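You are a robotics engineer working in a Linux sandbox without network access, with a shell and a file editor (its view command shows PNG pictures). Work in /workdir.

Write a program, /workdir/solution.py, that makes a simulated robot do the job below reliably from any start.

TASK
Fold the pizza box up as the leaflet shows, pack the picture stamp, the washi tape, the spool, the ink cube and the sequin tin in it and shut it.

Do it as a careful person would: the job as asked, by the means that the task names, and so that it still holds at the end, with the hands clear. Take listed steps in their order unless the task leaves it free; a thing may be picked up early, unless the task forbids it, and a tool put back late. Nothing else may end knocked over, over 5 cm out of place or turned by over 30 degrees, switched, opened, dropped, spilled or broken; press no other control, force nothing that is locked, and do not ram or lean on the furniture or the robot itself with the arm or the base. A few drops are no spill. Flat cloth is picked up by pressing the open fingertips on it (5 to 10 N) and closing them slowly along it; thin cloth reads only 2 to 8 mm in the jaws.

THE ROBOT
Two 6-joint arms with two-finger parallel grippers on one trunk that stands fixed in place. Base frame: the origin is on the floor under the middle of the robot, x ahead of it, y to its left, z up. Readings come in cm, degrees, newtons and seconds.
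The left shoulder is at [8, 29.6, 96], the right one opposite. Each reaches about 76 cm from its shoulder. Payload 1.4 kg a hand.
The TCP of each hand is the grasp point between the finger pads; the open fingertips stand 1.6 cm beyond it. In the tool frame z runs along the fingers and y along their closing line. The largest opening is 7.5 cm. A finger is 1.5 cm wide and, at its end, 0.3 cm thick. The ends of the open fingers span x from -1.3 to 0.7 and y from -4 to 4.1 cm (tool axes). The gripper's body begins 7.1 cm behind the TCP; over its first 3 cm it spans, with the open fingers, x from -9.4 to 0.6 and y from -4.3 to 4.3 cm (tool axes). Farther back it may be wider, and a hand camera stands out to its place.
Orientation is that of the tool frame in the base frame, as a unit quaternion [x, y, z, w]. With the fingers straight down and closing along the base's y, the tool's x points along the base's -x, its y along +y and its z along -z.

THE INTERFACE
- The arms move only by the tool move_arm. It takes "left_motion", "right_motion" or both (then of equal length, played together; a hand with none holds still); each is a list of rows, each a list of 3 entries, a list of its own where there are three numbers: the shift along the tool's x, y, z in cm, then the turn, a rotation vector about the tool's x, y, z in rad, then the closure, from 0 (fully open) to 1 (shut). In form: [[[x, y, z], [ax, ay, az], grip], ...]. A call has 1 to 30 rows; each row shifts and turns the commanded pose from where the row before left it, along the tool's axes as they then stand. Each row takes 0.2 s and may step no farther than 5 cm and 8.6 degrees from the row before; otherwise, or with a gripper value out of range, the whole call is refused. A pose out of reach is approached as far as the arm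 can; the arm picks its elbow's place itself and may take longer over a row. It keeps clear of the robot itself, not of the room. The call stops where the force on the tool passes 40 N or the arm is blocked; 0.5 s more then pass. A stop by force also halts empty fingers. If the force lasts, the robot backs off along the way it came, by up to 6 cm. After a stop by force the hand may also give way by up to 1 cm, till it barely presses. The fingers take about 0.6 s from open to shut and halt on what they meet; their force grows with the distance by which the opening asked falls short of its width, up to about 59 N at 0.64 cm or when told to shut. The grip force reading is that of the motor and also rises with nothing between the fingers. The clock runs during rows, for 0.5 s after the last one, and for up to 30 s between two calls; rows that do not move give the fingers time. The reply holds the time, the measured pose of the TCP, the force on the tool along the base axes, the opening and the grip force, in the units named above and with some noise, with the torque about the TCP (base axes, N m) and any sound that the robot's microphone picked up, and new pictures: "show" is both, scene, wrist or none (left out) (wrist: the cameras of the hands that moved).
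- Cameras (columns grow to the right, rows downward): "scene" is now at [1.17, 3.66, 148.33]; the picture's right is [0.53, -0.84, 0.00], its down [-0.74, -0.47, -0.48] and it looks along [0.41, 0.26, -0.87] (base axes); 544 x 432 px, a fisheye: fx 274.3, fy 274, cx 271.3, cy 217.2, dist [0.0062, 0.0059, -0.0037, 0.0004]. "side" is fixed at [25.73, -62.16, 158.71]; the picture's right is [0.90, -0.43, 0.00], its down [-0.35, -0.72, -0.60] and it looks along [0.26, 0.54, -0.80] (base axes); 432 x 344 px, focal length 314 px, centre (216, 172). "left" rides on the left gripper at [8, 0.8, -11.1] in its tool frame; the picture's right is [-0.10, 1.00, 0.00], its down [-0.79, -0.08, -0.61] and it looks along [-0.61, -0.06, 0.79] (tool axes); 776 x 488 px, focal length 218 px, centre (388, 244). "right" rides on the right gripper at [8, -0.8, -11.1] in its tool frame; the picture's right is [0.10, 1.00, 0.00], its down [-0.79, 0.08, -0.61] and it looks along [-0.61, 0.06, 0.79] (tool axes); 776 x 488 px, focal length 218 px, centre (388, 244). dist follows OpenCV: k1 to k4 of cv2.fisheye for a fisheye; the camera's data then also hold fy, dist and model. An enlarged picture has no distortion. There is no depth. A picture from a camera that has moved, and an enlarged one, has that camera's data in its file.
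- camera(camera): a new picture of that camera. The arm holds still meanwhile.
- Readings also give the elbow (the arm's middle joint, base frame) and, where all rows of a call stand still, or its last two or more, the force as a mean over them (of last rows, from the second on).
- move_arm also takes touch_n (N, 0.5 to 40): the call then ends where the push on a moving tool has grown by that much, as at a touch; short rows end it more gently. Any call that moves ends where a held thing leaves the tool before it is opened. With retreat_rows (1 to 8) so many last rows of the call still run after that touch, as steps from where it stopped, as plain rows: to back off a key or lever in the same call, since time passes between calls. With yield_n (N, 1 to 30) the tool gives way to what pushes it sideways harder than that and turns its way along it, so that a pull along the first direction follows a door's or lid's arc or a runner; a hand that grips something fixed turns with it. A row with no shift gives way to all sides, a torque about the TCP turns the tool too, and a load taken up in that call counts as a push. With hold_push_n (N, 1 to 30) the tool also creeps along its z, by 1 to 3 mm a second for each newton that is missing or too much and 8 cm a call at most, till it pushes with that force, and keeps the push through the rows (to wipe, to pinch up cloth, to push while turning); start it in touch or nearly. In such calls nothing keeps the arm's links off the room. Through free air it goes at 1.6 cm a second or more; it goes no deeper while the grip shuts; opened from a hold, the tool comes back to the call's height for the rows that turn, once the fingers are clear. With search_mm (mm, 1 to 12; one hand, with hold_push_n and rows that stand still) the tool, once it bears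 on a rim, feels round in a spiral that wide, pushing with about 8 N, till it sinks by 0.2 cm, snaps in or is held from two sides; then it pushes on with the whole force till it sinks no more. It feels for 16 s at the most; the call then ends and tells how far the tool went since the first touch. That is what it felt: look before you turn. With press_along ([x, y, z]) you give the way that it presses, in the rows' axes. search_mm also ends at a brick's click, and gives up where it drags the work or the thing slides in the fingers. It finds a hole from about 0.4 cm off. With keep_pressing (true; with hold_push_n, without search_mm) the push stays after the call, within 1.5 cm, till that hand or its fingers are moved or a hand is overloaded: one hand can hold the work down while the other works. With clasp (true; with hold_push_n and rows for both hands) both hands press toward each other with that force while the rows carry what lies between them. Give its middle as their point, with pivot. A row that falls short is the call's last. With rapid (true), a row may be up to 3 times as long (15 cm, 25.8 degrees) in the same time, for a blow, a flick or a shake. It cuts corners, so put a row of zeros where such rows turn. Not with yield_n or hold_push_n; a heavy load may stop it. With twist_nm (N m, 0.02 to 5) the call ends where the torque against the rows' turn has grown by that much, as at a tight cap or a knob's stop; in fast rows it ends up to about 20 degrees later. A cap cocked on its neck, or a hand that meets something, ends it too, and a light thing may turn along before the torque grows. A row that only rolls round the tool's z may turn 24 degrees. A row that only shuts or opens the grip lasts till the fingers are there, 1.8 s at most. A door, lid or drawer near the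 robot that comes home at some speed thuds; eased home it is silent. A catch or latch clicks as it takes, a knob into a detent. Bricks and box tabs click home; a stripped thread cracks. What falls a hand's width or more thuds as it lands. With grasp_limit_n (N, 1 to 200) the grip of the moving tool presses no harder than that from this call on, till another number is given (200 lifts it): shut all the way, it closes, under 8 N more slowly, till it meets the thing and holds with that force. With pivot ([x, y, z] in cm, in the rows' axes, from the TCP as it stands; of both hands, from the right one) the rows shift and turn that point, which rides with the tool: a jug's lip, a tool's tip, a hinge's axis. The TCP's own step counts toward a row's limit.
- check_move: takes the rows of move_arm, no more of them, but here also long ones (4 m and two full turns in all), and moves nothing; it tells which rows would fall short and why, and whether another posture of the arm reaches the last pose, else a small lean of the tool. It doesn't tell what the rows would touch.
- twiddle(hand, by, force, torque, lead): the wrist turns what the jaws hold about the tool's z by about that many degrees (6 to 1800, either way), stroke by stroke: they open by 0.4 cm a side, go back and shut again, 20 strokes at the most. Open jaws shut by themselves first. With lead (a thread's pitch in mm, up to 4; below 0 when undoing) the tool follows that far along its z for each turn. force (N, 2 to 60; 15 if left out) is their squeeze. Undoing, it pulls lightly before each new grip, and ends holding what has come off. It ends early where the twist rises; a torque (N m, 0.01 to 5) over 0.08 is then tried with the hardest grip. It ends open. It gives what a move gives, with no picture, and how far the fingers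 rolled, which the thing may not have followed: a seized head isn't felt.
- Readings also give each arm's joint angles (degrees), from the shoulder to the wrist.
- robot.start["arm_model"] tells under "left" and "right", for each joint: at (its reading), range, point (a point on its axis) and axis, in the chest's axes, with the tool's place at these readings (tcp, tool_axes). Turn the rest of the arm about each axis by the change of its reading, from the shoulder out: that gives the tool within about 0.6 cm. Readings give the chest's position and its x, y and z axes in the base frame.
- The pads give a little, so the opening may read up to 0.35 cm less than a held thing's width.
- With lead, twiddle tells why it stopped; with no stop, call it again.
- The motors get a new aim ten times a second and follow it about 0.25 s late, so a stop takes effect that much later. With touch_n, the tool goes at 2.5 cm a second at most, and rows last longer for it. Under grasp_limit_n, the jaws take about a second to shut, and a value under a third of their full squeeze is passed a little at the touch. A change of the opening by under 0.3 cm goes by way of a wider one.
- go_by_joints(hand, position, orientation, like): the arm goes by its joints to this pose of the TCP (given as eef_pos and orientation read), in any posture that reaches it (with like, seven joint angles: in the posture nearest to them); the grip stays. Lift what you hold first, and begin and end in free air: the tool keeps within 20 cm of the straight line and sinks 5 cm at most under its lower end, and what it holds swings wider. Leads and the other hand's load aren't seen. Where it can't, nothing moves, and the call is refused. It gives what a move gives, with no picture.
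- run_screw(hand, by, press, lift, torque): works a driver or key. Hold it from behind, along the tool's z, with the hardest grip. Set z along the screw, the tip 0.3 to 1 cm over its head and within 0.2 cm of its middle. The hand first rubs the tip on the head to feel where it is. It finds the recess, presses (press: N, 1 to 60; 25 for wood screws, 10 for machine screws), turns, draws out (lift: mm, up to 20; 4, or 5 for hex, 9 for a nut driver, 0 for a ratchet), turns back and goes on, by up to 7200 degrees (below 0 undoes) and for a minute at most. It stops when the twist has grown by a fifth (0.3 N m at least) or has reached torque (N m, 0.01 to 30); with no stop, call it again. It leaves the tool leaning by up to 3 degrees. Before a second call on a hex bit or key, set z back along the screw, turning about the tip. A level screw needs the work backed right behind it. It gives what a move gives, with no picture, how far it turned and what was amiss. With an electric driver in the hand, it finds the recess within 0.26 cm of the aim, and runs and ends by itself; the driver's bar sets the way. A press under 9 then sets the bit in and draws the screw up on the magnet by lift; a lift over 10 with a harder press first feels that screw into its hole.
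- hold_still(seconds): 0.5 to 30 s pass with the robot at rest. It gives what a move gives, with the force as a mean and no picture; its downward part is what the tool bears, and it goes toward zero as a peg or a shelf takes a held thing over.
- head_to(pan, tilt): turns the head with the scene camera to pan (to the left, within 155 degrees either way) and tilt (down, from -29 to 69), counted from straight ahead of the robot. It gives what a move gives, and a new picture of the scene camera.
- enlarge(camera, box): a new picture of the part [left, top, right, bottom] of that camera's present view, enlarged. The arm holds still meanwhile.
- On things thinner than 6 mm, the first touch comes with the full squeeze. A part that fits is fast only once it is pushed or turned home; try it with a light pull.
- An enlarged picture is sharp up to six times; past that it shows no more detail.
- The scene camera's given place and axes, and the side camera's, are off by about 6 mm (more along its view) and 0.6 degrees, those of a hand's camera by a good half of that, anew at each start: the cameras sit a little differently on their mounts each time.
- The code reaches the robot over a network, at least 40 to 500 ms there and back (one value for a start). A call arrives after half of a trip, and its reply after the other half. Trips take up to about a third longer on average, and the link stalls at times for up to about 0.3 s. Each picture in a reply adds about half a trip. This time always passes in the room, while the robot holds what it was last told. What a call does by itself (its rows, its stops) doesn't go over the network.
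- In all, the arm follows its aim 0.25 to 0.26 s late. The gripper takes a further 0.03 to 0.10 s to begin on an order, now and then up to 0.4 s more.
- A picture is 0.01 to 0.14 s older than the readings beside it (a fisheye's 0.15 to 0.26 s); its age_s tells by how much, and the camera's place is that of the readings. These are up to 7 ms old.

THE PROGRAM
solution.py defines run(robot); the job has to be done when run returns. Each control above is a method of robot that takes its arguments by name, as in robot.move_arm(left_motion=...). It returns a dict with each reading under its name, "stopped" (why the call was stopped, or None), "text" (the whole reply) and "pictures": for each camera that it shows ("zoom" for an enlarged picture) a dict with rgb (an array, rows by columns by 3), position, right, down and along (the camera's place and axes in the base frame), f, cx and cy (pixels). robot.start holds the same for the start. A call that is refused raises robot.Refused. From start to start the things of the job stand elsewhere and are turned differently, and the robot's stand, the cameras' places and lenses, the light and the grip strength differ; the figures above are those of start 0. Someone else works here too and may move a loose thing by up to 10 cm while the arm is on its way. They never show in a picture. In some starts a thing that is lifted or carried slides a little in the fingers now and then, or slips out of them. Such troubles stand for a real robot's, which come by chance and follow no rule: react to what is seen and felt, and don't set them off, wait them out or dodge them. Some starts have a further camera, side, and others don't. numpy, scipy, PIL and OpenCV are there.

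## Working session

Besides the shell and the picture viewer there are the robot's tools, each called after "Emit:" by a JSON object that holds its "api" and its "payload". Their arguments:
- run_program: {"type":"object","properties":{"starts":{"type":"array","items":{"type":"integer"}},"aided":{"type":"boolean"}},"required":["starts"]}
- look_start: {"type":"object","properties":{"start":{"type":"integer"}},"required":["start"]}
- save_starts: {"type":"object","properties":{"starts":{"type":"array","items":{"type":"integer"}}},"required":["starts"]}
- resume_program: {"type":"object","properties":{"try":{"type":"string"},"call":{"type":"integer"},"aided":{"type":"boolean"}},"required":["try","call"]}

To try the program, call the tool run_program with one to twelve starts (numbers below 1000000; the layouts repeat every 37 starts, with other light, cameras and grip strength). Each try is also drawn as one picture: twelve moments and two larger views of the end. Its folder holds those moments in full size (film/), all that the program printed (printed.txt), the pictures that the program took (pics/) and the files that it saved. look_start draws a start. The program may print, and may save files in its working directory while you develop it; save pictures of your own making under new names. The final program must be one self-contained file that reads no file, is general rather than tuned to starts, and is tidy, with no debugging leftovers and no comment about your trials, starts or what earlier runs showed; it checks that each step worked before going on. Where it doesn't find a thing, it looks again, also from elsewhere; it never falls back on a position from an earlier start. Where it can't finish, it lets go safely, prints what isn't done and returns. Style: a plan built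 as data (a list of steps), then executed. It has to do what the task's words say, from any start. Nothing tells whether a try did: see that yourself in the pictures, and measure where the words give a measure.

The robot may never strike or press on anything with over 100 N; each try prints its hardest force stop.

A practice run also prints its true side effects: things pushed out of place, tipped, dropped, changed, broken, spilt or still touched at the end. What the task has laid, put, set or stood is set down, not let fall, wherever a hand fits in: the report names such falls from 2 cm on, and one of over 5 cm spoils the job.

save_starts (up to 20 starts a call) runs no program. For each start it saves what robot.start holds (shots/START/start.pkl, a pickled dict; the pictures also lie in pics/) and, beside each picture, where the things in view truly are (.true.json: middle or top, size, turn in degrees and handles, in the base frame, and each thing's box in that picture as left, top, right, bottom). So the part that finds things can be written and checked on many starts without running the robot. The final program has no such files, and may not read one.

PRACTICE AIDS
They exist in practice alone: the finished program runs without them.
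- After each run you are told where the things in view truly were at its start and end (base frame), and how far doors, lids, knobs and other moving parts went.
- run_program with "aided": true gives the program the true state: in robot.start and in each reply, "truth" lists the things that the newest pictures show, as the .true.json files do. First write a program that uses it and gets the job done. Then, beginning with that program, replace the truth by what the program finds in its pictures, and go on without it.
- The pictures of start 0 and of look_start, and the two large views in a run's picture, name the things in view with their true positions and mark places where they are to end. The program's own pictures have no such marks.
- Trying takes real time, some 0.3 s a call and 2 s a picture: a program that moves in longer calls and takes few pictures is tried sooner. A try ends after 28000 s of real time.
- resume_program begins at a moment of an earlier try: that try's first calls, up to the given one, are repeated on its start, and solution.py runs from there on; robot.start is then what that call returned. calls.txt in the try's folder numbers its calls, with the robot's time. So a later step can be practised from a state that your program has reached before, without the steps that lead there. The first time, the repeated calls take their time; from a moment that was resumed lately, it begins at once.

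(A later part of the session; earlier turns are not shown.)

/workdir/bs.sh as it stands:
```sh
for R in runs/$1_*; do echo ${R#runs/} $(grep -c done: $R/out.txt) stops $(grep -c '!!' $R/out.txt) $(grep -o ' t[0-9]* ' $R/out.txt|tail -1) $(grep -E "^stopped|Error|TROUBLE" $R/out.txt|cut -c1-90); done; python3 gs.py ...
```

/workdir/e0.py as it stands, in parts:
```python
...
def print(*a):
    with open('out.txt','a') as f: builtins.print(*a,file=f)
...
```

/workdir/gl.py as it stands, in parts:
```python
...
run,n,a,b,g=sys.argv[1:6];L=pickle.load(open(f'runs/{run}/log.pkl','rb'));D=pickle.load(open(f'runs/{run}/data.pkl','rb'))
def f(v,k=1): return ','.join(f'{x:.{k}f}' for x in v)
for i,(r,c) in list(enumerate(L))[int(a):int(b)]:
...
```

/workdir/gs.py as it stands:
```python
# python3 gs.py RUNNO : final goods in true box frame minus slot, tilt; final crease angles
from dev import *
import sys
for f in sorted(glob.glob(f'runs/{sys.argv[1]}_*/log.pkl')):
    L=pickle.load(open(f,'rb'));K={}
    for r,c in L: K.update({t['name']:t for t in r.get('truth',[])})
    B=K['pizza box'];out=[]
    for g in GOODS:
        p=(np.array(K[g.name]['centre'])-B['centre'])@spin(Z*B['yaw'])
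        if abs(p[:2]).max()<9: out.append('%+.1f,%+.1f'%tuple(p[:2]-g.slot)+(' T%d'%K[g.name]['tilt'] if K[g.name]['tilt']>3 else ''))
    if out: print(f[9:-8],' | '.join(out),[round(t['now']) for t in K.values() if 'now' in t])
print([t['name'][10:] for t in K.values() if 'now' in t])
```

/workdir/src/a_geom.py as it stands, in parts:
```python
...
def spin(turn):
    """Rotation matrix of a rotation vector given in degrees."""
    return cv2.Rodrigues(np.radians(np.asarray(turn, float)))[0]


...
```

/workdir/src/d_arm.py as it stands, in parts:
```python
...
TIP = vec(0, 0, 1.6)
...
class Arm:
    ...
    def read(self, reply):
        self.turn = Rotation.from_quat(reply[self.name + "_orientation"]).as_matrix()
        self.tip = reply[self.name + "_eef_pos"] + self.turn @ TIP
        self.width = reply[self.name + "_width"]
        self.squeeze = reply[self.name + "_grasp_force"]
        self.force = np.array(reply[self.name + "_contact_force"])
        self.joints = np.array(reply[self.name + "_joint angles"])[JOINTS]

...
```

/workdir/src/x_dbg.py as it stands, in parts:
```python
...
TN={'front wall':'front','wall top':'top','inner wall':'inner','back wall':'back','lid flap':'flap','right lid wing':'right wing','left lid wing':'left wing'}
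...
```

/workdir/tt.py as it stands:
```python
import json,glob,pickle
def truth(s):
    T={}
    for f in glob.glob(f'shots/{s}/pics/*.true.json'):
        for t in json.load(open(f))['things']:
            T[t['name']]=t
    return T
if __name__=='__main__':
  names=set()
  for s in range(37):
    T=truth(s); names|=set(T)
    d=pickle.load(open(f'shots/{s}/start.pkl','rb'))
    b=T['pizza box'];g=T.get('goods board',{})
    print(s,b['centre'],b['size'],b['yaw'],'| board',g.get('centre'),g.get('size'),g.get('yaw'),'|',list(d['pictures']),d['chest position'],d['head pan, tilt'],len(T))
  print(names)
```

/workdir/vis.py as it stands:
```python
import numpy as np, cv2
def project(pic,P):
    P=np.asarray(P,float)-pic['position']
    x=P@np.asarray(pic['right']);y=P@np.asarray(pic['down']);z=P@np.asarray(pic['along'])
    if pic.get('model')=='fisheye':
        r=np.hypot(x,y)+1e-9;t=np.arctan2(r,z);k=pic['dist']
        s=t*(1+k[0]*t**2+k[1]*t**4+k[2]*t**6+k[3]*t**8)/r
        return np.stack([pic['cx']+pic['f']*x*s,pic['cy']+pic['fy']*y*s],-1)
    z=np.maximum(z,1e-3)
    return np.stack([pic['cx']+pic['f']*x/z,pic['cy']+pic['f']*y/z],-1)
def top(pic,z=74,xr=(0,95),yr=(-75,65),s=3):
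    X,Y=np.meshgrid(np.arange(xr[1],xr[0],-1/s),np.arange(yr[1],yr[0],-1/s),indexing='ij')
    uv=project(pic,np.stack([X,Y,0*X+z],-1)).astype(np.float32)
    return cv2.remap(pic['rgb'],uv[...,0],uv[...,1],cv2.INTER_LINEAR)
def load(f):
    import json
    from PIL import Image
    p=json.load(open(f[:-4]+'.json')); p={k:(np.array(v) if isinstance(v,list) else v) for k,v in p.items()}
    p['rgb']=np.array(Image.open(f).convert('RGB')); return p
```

```bash
cd /workdir && sh bs.sh 093 2>&1 | cut -c1-170; for s in 6 9 19; do echo == $s; grep -v spot runs/093_start$s/out.txt | cut -c1-110; done; cat fp.py fl.py
```

```text
093_start0 10 stops 2 t1574
093_start10 5 stops 6 t744 stopped, as the inner wall cannot be reached; not done: roll the inner wall into its slots
093_start12 10 stops 2 t1389
093_start16 3 stops 0 t769 stopped, as the box does not look as it should; not done: turn the ears in, raise the fron
093_start19 1 stops 2 t436 stopped, as the left side did not come right in 18 attempts; not done: stand the sides up,
093_start2 10 stops 4 t1874
093_start23 6 stops 2 t1064 stopped, as the box does not look as it should; not done: stand the wings and the flap up,
093_start34 9 stops 5 t1464 stopped, as the lid cannot be reached; not done: shut the lid, press the tabs home
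093_start35 10 stops 13 t2188
093_start5 10 stops 2 t2019
093_start6 1 stops 0 t352 stopped, as the right side did not come right in 18 attempts; not done: stand the sides up
093_start9 1 stops 0 t404 stopped, as the right side did not come right in 18 attempts; not done: stand the sides up
start0 -0.6,+0.1 | -0.7,+0.2 | -0.3,+1.0 | +0.3,-0.7 | +0.2,+0.1 [90, 90, 90, 89, 88, 90, 89, 94, 91, 85, 93, 90, 90, 90]
start12 -0.1,+0.2 | -0.2,+0.2 | -0.2,+0.4 | -0.1,-0.6 | +0.3,-0.6 [90, 90, 90, 90, 88, 88, 89, 92, 85, 95, 93, 90, 90, 90]
start2 -0.2,-0.2 | -0.1,+0.0 | -0.2,+0.5 | +0.1,-0.5 | -0.0,-0.1 [90, 89, 90, 89, 92, 90, 88, 90, 86, 90, 92, 96, 89, 89]
start34 +0.1,-1.0 | -0.4,-0.6 | -0.2,+0.5 | -0.0,-0.6 | -0.2,-1.0 [84, 95, 90, 90, 89, 90, 89, 92, 15, 97, -1, 90, 90, 66]
start35 +0.2,-1.2 | -0.0,+0.2 | -0.0,+0.1 | +0.1,+0.6 | +0.0,-0.4 [90, 84, 95, 90, 90, 89, 89, 87, 90, 89, 88, 95, 90, 90]
start5 -0.1,-1.2 | +0.1,-0.4 | +0.1,-0.3 | +0.1,-0.6 | +0.4,-0.4 [89, 93, 90, -4, 87, 89, 86, 93, 85, 92, 89, 89, 91, 90]
['right front ear', 'right side', 'front wall', 'wall top', 'inner wall', 'right back ear', 'back wall', 'left front ear', 'right lid wing', 'lid', 'lid flap', 'left lid 
== 6
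 L0 c10/5 t16 r m1.0 x 50 y -17 yaw 178
 L3 c44/23 t74 r m1.0 Rside 8
 L4 c53/31 t91 r m1.0 Rside 19
 L12 c125/95 t222 r m1.0 lid -3 Rside 22
 L14 c143/111 t254 r m1.0 x 51
 L15 c152/119 t270 r m0.8 Rside 26
 L19 c188/151 t334 r m0.8 x 52
 L21 c199/160 t352 r m0.8 x 54 front 3
stopped, as the right side did not come right in 18 attempts; not done: stand the sides up, crease the sides, 
== 9
 L0 c10/5 t15 r m0.9 x 45 y -19 yaw 171
 L3 c42/21 t71 r m0.8 Rside 8
 L4 c51/29 t88 r m0.8 Rside 22
 L6 c69/45 t121 r m0.7 x 47 Rside 26
 L8 c87/61 t154 r m0.7 x 48
 L10 c105/77 t185 r m0.7 x 49 y -20
 L11 c114/85 t201 r m0.7 yaw 168 Rside 33
 L12 c123/93 t218 r m0.8 x 50
 L14 c140/108 t249 r m0.8 x 51 y -21
 L17 c160/125 t283 r m0.7 x 52
 L19 c184/147 t329 r m0.7 x 54 y -22 yaw 164
 L23 c212/171 t379 r m0.5 x 55 Rside 48 Rside 48!=32
 L24 c214/172 t384 r m0.8 y -23 Rside 31
 L25 c224/181 t404 r m0.8 Rside 32!=38
stopped, as the right side did not come right in 18 attempts; not done: stand the sides up, crease the sides, 
== 19
 L0 c10/5 t14 r m1.0 x 44 y -31 yaw 345
 L3 c43/22 t66 r m1.0 Rside 8
 L4 c52/30 t81 r m1.0 Rside 13
 L6 c70/46 t112 r m0.8 Rside 25
 L7 c79/54 t128 r m0.8 Rside 38
  !! 60 stopped in row 2 (right hand): the force on the tool passed  []
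 L8 c89/63 t140 r m0.8 x 42 y -30
 L9 c104/77 t167 r m1.0 Rside 69
 L11 c117/88 t197 r m0.9 Lside 10
 L12 c126/96 t211 r m0.9 Lside 14
 L14 c144/112 t241 r m0.9 Lside 21
 L19 c189/152 t318 r m0.9 y -31
 L21 c207/168 t349 r m0.8 Rside 66 Lside 25
 L24 c234/192 t395 r m0.9 x 43 Lside 28
  !! 213 stopped in row 2 (right hand): the force on the tool passed  []
 L27 c260/215 t436 r m0.8 x 44 lid -4
stopped, as the left side did not come right in 18 attempts; not done: stand the sides up, crease the sides, t
# passes per panel
from dev import *
import sys
exec(open('src/x_dbg.py').read())
for R in sorted(glob.glob(f'runs/{sys.argv[1]}_*')):
    L=pickle.load(open(f'{R}/log.pkl','rb'));D=pickle.load(open(f'{R}/data.pkl','rb'))
    rows={}
    for d,e in zip(D,D[1:]):
        n=d['arm'];B=Box(d['box']);i=d['call']
        if e['call']-i<5 or d['width']<7 or e['arm']!=n: continue
        p=B.local(d['tip'])
        name={(0,1):'right side',(0,-1):'left side',(2,1):'right wing',(2,-1):'left wing',(3,0):'flap',(-2,0):'inner'}.get((round(p[1]/10.5),round(p[0]/9)))
        F=[L[j][0][n+'_contact_force'][2] for j in range(i+1,e['call'])]
        if not name or max(F)<15 or p[2]>9: continue
        x=d['turn'][:,0];pitch=np.degrees(np.arcsin(x[2]))
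        lift=F[0]>12
        r=rows.setdefault(name,[f"{n[0]} el{d['joints'][2]:.0f} p{pitch:.0f} roll{d['joints'][5]:.0f}"])
        mv=np.hypot(e['box']['x']-B['x'],e['box']['y']-B['y'])
        r.append((f"{F[0]:.0f}/{F[1]:.0f}" if lift else 'B')+f">{e['box'][name]:.0f}"+'*'*int(mv>.6))
    for k,v in rows.items():
        if len(v)>int(sys.argv[2]): print(R[14:],k,*v)
# RUN ARM FROM TO crease : compact force log
from dev import *
import sys
exec(open('src/x_dbg.py').read())
run,n=sys.argv[1:3]
L=pickle.load(open(f'runs/{run}/log.pkl','rb'));D=pickle.load(open(f'runs/{run}/data.pkl','rb'))
looks={d['call'] for d in D}
for i,(r,c) in list(enumerate(L))[int(sys.argv[3]):int(sys.argv[4])]:
    K={TN.get(k,k):t.get('now') for t in r.get('truth',[]) for k in [t['name'].replace('pizza box','').strip()]}
    T=Rotation.from_quat(r[n+'_orientation']).as_matrix();t=r[n+'_eef_pos']+T@TIP
    if i in looks: print(f"\n{i} el{r[n+'_joint angles'][3]:.0f}",end=': ')
    print(f"[F{r[n+'_contact_force'][2]:.0f}/{np.hypot(*r[n+'_contact_force'][:2]):.0f} z{c[n][0][2]-74:.1f} w{r[n+'_width']:.1f}/{r[n+'_grasp_force']:.0f} a{K.get(sys.argv[5]) or 0:.0f}{'!'*bool(r['stopped'])}]",end='')
print()
```

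```bash
cd /workdir; python3 fl.py 093_start6 right 14 56 'right side';  python3 fl.py 093_start9 right 21 62 'right side'; python3 fl.py 091_start9 right 12 50 'right side'
```

```text
[F8/8 z0.5 w7.5/0 a0][F9/8 z0.5 w7.5/1 a0][F30/5 z-2.0 w7.4/0 a0][F30/4 z-2.0 w7.0/14 a0][F20/1 z-0.5 w6.4/10 a17][F18/1 z-0.5 w4.9/0 a4][F22/0 z-1.3 w4.5/0 a4][F-4/6 z1.4 w7.5/0 a4][F-2/3 z4.4 w7.5/0 a4]
23 el114: [F1/3 z4.4 w7.5/0 a4][F25/4 z-1.3 w6.6/2 a4][F21/3 z-0.4 w6.4/9 a15][F19/2 z-0.4 w6.3/10 a23][F22/2 z-0.6 w6.2/6 a30][F21/1 z-1.1 w5.9/0 a16][F-1/5 z1.4 w7.5/0 a16][F-2/1 z4.4 w7.5/0 a16]
31 el114: [F-0/3 z4.4 w7.5/0 a16][F26/4 z-1.3 w6.6/4 a16][F19/3 z-0.4 w6.5/9 a27][F20/1 z-0.4 w6.1/4 a34][F22/2 z-0.6 w6.0/0 a41][F20/2 z-1.2 w5.5/0 a18][F-3/6 z1.4 w7.5/0 a18][F-1/1 z5.0 w7.5/0 a18]
39 el114: [F2/1 z4.4 w7.5/0 a18][F26/3 z-1.3 w6.6/7 a18][F18/3 z-0.4 w6.0/2 a25][F23/2 z-0.5 w6.0/6 a24][F20/3 z-0.6 w5.9/0 a18][F18/2 z-1.4 w5.2/0 a18][F-3/4 z1.4 w7.5/0 a18][F1/3 z5.0 w7.5/0 a18]
47 el114: [F1/1 z4.4 w7.5/0 a18][F26/3 z-1.3 w6.5/0 a18][F18/3 z-0.4 w6.3/7 a21][F20/1 z-0.5 w6.0/0 a18][F23/1 z-0.8 w5.9/0 a18][F21/1 z-1.4 w5.5/0 a18][F-3/7 z1.4 w7.5/0 a18][F-1/0 z5.1 w7.5/0 a18]
55 el114: [F2/0 z4.4 w7.5/0 a18]

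21 el115: [F-1/4 z4.2 w7.5/0 a8][F26/4 z-1.1 w6.6/1 a8][F19/2 z-0.4 w6.5/10 a19][F20/2 z-0.4 w6.4/9 a27][F23/2 z-0.6 w6.3/8 a35][F22/1 z-1.2 w6.1/2 a48][F-1/3 z1.2 w7.5/0 a23][F-2/0 z4.2 w7.5/0 a23]
29 el114: [F-1/3 z4.2 w7.5/0 a23][F26/2 z-1.2 w6.5/2 a23][F18/3 z-0.4 w6.3/7 a34][F22/1 z-0.5 w6.2/4 a42][F23/1 z-0.6 w6.1/6 a43][F18/4 z-1.2 w5.5/0 a24][F-2/4 z1.2 w7.5/0 a24][F-1/1 z5.0 w7.5/0 a24]
37 el113: [F2/4 z4.2 w7.5/0 a24][F28/3 z-1.2 w6.6/1 a24][F17/2 z-0.3 w6.3/8 a36][F21/1 z-0.4 w6.4/8 a38][F22/2 z-0.6 w6.1/7 a45][F22/4 z-1.4 w5.5/1 a55][F-3/6 z1.2 w7.5/0 a27][F1/2 z5.0 w7.5/0 a27]
45 el112: [F2/2 z4.4 w7.5/0 a27][F25/3 z-1.2 w6.9/0 a27][F21/2 z-0.5 w6.1/0 a38][F21/2 z-0.5 w6.2/5 a36][F20/3 z-0.7 w5.9/2 a43][F20/4 z-1.5 w5.3/2 a41][F-1/4 z1.1 w7.5/0 a28][F-1/1 z5.2 w7.5/0 a28]
53 el111: [F2/1 z4.4 w7.5/0 a28][F26/4 z-1.3 w6.6/3 a28][F18/2 z-0.5 w6.2/6 a39][F22/2 z-0.6 w6.3/7 a40][F20/2 z-0.8 w5.9/4 a48][F21/1 z-1.6 w5.3/0 a51][F-3/5 z1.1 w7.5/0 a27][F0/2 z5.2 w7.5/0 a27]
61 el109: [F2/1 z4.4 w7.5/0 a27]
[F16/2 z-0.6 w4.5/0 a11][F-2/4 z1.2 w7.5/0 a11][F-1/3 z4.2 w7.5/0 a11]
15 el114: [F1/5 z4.2 w7.5/0 a11][F27/4 z-1.1 w6.6/6 a11][F12/3 z-0.2 w5.5/0 a12][F-4/3 z1.2 w7.5/0 a12][F1/3 z4.3 w7.5/0 a12]
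20 el113: [F1/1 z4.2 w7.5/0 a12][F26/4 z-1.2 w6.7/10 a12][F12/2 z-0.4 w5.6/0 a12][F-2/5 z1.2 w7.5/0 a12][F-1/2 z4.4 w7.5/0 a12]
25 el113: [F1/1 z4.2 w7.5/0 a12][F24/2 z-1.2 w6.8/14 a12][F13/3 z-0.5 w5.6/0 a15][F-3/4 z1.2 w7.5/0 a15][F-0/3 z4.5 w7.5/0 a15]
30 el112: [F2/1 z4.2 w7.5/0 a15][F25/2 z-1.2 w6.8/9 a15][F10/3 z-0.5 w5.6/0 a16][F-2/4 z1.2 w7.5/0 a16][F-0/2 z4.7 w7.5/0 a16]
35 el111: [F3/0 z4.2 w7.5/0 a16][F26/2 z-1.2 w6.8/13 a16][F11/3 z-0.4 w5.4/0 a17][F-3/6 z1.2 w7.5/0 a17][F1/4 z4.7 w7.5/0 a17]
40 el111: [F2/0 z4.2 w7.5/0 a17][F24/2 z-1.3 w6.8/12 a17][F14/1 z-0.7 w5.4/0 a20][F-1/5 z1.2 w7.5/0 a20][F1/3 z4.7 w7.5/0 a20]
45 el109: [F1/1 z4.2 w7.5/0 a20][F26/3 z-1.3 w6.8/14 a20][F14/3 z-0.5 w5.3/0 a22][F-3/6 z1.2 w7.5/0 a22][F-0/3 z4.9 w7.5/0 a22]
```

```bash
cd /workdir && rm runs/093_start3[45]/data.pkl; sed -i 's/^    L=pickle.load(open(f.{R}.log.pkl.,.rb.));D=/    if not os.path.exists(R+"\/data.pkl"): continue\n&/; s/^import sys/import sys,os/' fp.py; python3 fp.py 093 0 | cut -c1-200
```

```text
0 right side r el94 p-13 roll-30 B>9* 27/24>14 27/22>25 27/23>28 26/23>40 28/22>78 B>90*
0 left side r el56 p-26 roll-52 B>11* 25/25>25 26/25>33 25/26>40* 25/25>70 B>91
0 inner r el79 p-13 roll39 B>2* 25/25>4
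0 right wing r el104 p-16 roll55 B>7 30/20>7 B>9* 27/26>27 29/23>36 29/26>43* 24/23>94
0 left wing r el59 p-29 roll80 B>1 B>5 28/23>24 26/23>39 25/23>68 24/25>96
0 flap r el62 p1 roll-24 B>16* 23/24>15 24/22>35 22/25>64
10 right side r el115 p-0 roll93 B>13* 27/18>15 26/19>25 27/20>30 27/17>30* 27/22>30* 26/11>31* 26/13>30* 27/16>31* 27/18>36 26/20>69 B>89*
10 left side r el75 p-1 roll89 B>11* 26/26>20 26/28>30 26/27>38* 22/23>68 B>89
10 inner r el112 p-15 roll9 B>-1 B>3*
12 right side r el99 p-16 roll-40 B>11 27/20>13 28/20>15 26/21>23 27/22>25 27/20>28 26/20>28 26/20>30 27/20>32 25/22>32* 27/21>38 26/23>72 B>89
12 left side r el63 p-29 roll-54 B>11* 25/26>21 26/24>29 25/25>30 25/26>38 25/24>71 B>87
12 inner l el109 p-18 roll18 26/19>3
12 left wing r el100 p0 roll-69 B>-2 B>16 21/22>29 23/23>72 27/28>96
12 flap r el122 p-1 roll-1 B>14 24/19>30 23/17>64
12 right wing r el130 p-0 roll-54 B>7 22/16>25 24/14>31 25/12>75 15/23>96
16 right side r el110 p-1 roll-52 B>9 23/22>21 24/20>24 27/23>24 26/19>25 27/21>30 26/21>34 27/18>65 B>88*
16 left side r el60 p-29 roll-78 B>5 B>6 26/24>3 B>1 B>6* 24/24>19 23/23>30 24/23>31* 22/24>37 22/23>72 B>91
19 right side r el65 p-1 roll96 B>8 24/22>13 21/24>15 23/21>25 21/23>38 22/22>39* 20/18>69
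19 left side r el127 p1 roll-55 B>10 24/18>14 24/19>14 26/18>21 24/20>22 26/18>22 24/22>22 26/22>22 25/20>21 26/18>22 24/18>25 26/16>27 24/20>28 22/15>28 25/17>29 24/18>29 24/16>29 27/23>30*
2 right side r el108 p0 roll-50 B>10* 26/16>24 25/19>24 25/18>28 26/17>35 27/17>38* 26/15>72 B>91
2 left side r el61 p-1 roll102 B>12* 24/25>15 26/26>16 26/25>17 25/24>22 24/26>32 26/25>38 25/25>39* 24/23>76 B>92
2 inner l el110 p-14 roll16 B>4* 26/19>4
2 left wing r el96 p2 roll-74 B>-7 B>18* 23/26>29 23/27>29* 26/26>70 29/16>70 33/34>99
2 flap r el125 p-1 roll-0 B>18* 29/22>18 28/23>29 28/24>63
2 right wing r el130 p2 roll-50 B>4 B>7* 23/12>8 B>13* 24/14>13 22/17>30 25/14>37* 26/16>82 20/19>97
23 right side r el60 p-28 roll-66 B>10* 26/26>20 26/24>29 26/25>33 25/27>70 B>90
23 left side r el106 p0 roll-39 B>14* 25/19>26 27/21>29 24/23>32 23/21>36 25/21>66 B>89*
23 inner r el112 p-13 roll-9 B>3* 28/23>6
23 left wing l el100 p-16 roll-47 B>5 B>22 28/21>35 27/20>43* 26/20>86 27/25>98
23 flap l el87 p-15 roll19 B>14* 27/21>30 25/22>67
23 right wing l el101 p-2 roll-16 B>16*
5 right side r el106 p-27 roll-53 B>-2 B>-1 B>-1* B>4* B>10* 30/22>15 28/24>16 28/25>24 28/25>27 31/23>34 29/23>36* 27/23>70 B>86*
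5 left side r el60 p-28 roll-63 B>4 B>12* 23/25>14 25/24>22 24/24>21 24/24>21 26/24>32 25/24>39 25/24>70 B>91
5 inner l el107 p-17 roll48 24/20>1
5 flap r el63 p-26 roll-25 B>11* 28/24>25 26/25>58
5 right wing r el110 p-14 roll-53 B>2 B>-1 B>0 B>2 B>11 25/20>14 26/19>14 25/19>14 25/22>18 25/21>22 24/23>22 26/18>23 26/22>28 26/20>45
5 left wing r el58 p-1 roll106 24/20>0 B>10 21/20>24 22/20>35 20/22>94
6 right side r el115 p0 roll106 B>8 25/21>19 26/19>20 26/18>20 26/18>20 27/17>21 26/19>22 27/17>22 27/18>22 27/18>22 26/19>24 26/17>24 26/17>26 26/18>25 28/17>27 27/18>28 27/19>28* 26/19>27*
9 right side r el117 p-4 roll-52 B>8* 26/19>22 26/18>23 28/17>26 25/21>26* 26/18>26 27/19>26* 25/20>26 26/19>33 24/22>33* 26/20>33* 28/18>33* 27/20>31 27/20>33* 30/20>30* 27/14>34* 26/20>48*
```

```bash
cd /workdir && for s in 16 23 10; do echo == $s; grep -v spot runs/093_start$s/out.txt | tail -19 | cut -c1-130; done
```

```text
== 16
 L28 c250/204 t522 r m0.9 yaw 172 Rside 88 Rfear -12 Rbear -11
 L30 c261/213 t557 r m1.0 Lside 91 Lfear -24 Lbear -25
done: crease the sides
 L32 c269/219 t585 r m0.9 Rbear 76
 L33 c275/224 t605 r m0.9 Rbear 91
 L35 c283/230 t629 r m1.0 x 45 Lbear 76
 L36 c289/235 t648 r m1.0 Lbear 91
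shift right ('right side', 0, 1, 0, 0) [ 45. -22. 173.] [ 43. -31. 193.]
 L37 c294/239 t662 r m1.0 y -22
 L38 c300/244 t677 l m1.0 x 42 y -30 yaw 193
 L40 c310/252 t707 r m0.9 Rfear 77
 L41 c316/257 t726 r m0.9 Rfear 88
 L42 c321/261 t735 l m1.0 x 40 y -32 yaw 196
  )) 264 thud, thud
 L43 c325/264 t745 r m0.0 
 L44 c330/268 t758 r m0.1 
 L45 c332/269 t763 r m0.3 x 26 y -51 yaw 204
 L46 c334/270 t769 r m0.1 x 40 y -32 yaw 196
stopped, as the box does not look as it should; not done: turn the ears in, raise the front wall, roll the inner wall into its slo
== 23
 L49 c344/277 t759 l m0.9 Lside 89
 L50 c355/287 t781 l m0.9 Lwing 5
 L52 c368/298 t806 l m1.0 yaw 354 Lwing 22
 L54 c379/307 t824 l m0.8 Lwing 35
 L55 c394/321 t851 l m0.8 x 43 Lwing 43
 L57 c411/336 t881 l m0.9 Lwing 86
 L59 c427/350 t926 r m1.0 Lwing 98
 L61 c441/362 t956 l m0.9 y -24 flap 14
 L62 c450/370 t972 l m0.9 flap 30
 L63 c464/383 t993 l m0.9 flap 67
shift right ('right side', 0, 1, 0, 0) [ 44. -24. 351.] [ 44.  -9. 401.]
 L64 c467/385 t1008 r m0.8 Rfear 97!=90
 L65 c474/391 t1027 l m0.9 y -9 yaw 401
  )) 401 thud
 L66 c485/401 t1048 l m0.2 x 42 yaw 396 Rwing 16
 L67 c487/402 t1053 l m0.2 x 25 y -17 yaw 360
 L68 c489/403 t1058 l m0.2 x 23 y -14 yaw 424
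 L69 c491/404 t1064 l m0.1 x 24
stopped, as the box does not look as it should; not done: stand the wings and the flap up, pack the goods, raise the back wall, sh
== 10
 L37 c281/226 t546 r m1.0 Rfear -7
 L38 c287/231 t563 r m1.0 x 43 Lfear 76
 L39 c293/236 t581 r m0.9 Lfear 88
shift right ('right side', 0, 1, 0, 0) [ 43. -28. 185.] [ 45. -28. 205.]
 L41 c304/245 t604 l m1.0 x 44 yaw 204
 L42 c308/248 t614 r m1.0 y -28 Rfear -10
 L43 c314/253 t631 r m0.9 Rfear 74
  !! 254 stopped in row 4 (right hand): the force on the tool passed  []
 L44 c321/259 t649 r m0.9 Rside 84 Rfear 90
done: turn the ears in
shift right ('right side', 0, 1, 0, 0) [ 44. -28. 202.] [ 44. -25. 202.]
 L46 c331/267 t672 r m0.9 y -25
  !! 273 stopped in row 5 (right hand): the force on the tool passed  []
 L48 c353/287 t707 r m0.9 top 4 inner 3
 L49 c355/288 t713 r m1.0 y -26
  !! 294 None ['left hand out of reach, approached as far as the arm can: row 30 (row 30: joint ']
 L51 c366/297 t744 l m0.9 front 43 top 7 inner 2!=9 top 7!=1
done: raise the front wall
stopped, as the inner wall cannot be reached; not done: roll the inner wall into its slots, stand the wings and the flap up, pack 
```

```bash
cd /workdir && cat > bx.py <<'E'
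# RUN FROM TO : both tips in true box frame, box pose
from dev import *
import sys
run,a,b=sys.argv[1:4];L=pickle.load(open(f'runs/{run}/log.pkl','rb'));D=pickle.load(open(f'runs/{run}/data.pkl','rb'))
exec(open('src/x_dbg.py').read())
def f(v,k=1): return ','.join(f'{x:.{k}f}' for x in v)
B=None;print(D[0]['room']['near'])
for i,(r,c) in list(enumerate(L))[:int(b)]:
    K={t['name']:t for t in r.get('truth',[])};B=K.get('pizza box',B)
    if i<int(a): continue
    A={TN.get(k,k):t.get('now') for t in K.values() for k in [t['name'].replace('pizza box','').strip()]}
    out=[]
    for n in ('left','right'):
        if i>int(a) and np.allclose(c[n][0],L[i-1][1][n][0]) and c[n][2]==L[i-1][1][n][2] or c[n][0][2]>95: continue
        d=([d for d in D if d['call']<=i and d['arm']==n] or [dict(error=D[0]['both'][n])])[-1];e=d['error']
        T=Rotation.from_quat(r[n+'_orientation']).as_matrix();t=r[n+'_eef_pos']+T@TIP
        out+=[n[0],f((t+e[:3]-(*B['centre'][:2],74))@spin(Z*B['yaw'])),'F',f(r[n+'_contact_force']@spin(Z*B['yaw']),0),f"w{r[n+'_width']:.1f}/{r[n+'_grasp_force']:.0f}"]
    print(i,*out,'|',f([*B['centre'],B['yaw'],B['tilt']]) if 'pizza box' in K else '',*[A.get(k) for k in sys.argv[4:]],'!'*bool(r['stopped']))
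E
python3 bx.py 093_start16 255 265; python3 bx.py 093_start23 389 402 'right wing'
```

```text
34.0
255 l -9.3,-15.4,0.6 F -3,-3,15 w1.9/0 r 2.2,-8.8,7.9 F -0,-0,-3 w2.5/0 | 42.0,-30.7,74.1,-165.0,0.0 
256 r 2.2,-8.9,8.0 F 3,-0,0 w4.4/0 | 42.0,-30.7,74.1,-165.0,0.0 
257 | 42.0,-30.7,74.1,-165.0,0.0 
258 l -8.6,-16.7,0.6 F -4,8,4 w1.9/0 | 41.7,-30.7,74.2,-164.0,0.0 
259 l 3.9,-19.6,4.0 F -1,4,-1 w2.0/0 | 41.0,-30.6,74.1,-162.0,0.0 
260 | 41.0,-30.6,74.1,-162.0,0.0 
261 l 6.5,-17.1,0.9 F -1,-0,2 w2.0/0 | 41.0,-30.6,74.1,-162.0,0.0 
262 | 35.0,-30.6,77.8,-136.0,66.0 
263 l 7.1,-0.7,-5.5 F 1,-2,2 w2.0/0 r -9.2,-1.8,7.6 F 6,2,0 w4.4/0 | 36.6,-18.0,0.2,173.0,0.0 
264 l 7.3,-1.0,-0.2 F -1,3,-3 w2.0/0 | 36.6,-18.0,0.2,173.0,0.0 
33.0
389 | 43.9,-8.8,74.1,41.0,0.0 0.6 
390 l 8.2,21.5,4.3 F 0,0,1 w7.5/0 | 43.9,-8.8,74.1,41.0,0.0 0.6 
391 l 8.5,21.6,4.3 F -2,4,1 w7.5/0 | 43.9,-8.8,74.1,41.0,0.0 0.6 
392 l 8.6,21.5,1.9 F -1,1,2 w7.5/0 | 43.9,-8.8,74.1,41.0,0.0 0.6 
393 l 7.7,21.2,0.4 F 4,-4,2 w7.5/0 | 43.9,-8.8,74.1,41.0,0.0 0.6 
394 l 8.1,21.4,-0.2 F -1,-2,27 w7.4/0 | 43.9,-8.8,74.2,41.0,0.0 0.6 
395 l 8.0,21.5,-0.2 F 1,-3,25 w7.4/15 | 43.9,-8.8,74.2,41.0,0.0 0.6 
396 l 7.7,21.5,0.5 F 3,-3,27 w7.3/15 | 43.8,-8.8,75.4,41.0,7.0 10.7 
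397 l 8.0,21.2,1.0 F -0,-1,26 w7.3/14 | 43.1,-8.9,77.0,41.0,17.0 12.5 
398 l 10.5,20.0,1.1 F -1,-3,16 w6.7/12 | 39.9,-9.4,78.3,42.0,33.0 0.1 
399 l -7.1,11.6,1.3 F 0,-1,-0 w7.5/0 | 27.6,1.4,57.9,-67.0,71.0 -1.6 
400 l -2.8,8.6,4.1 F 0,-1,-2 w7.5/0 | 41.1,5.3,0.2,15.0,0.0 None 
401 l -2.8,-10.5,11.5 F -2,3,-1 w7.5/0 | 41.1,5.3,0.2,15.0,0.0 None 
```

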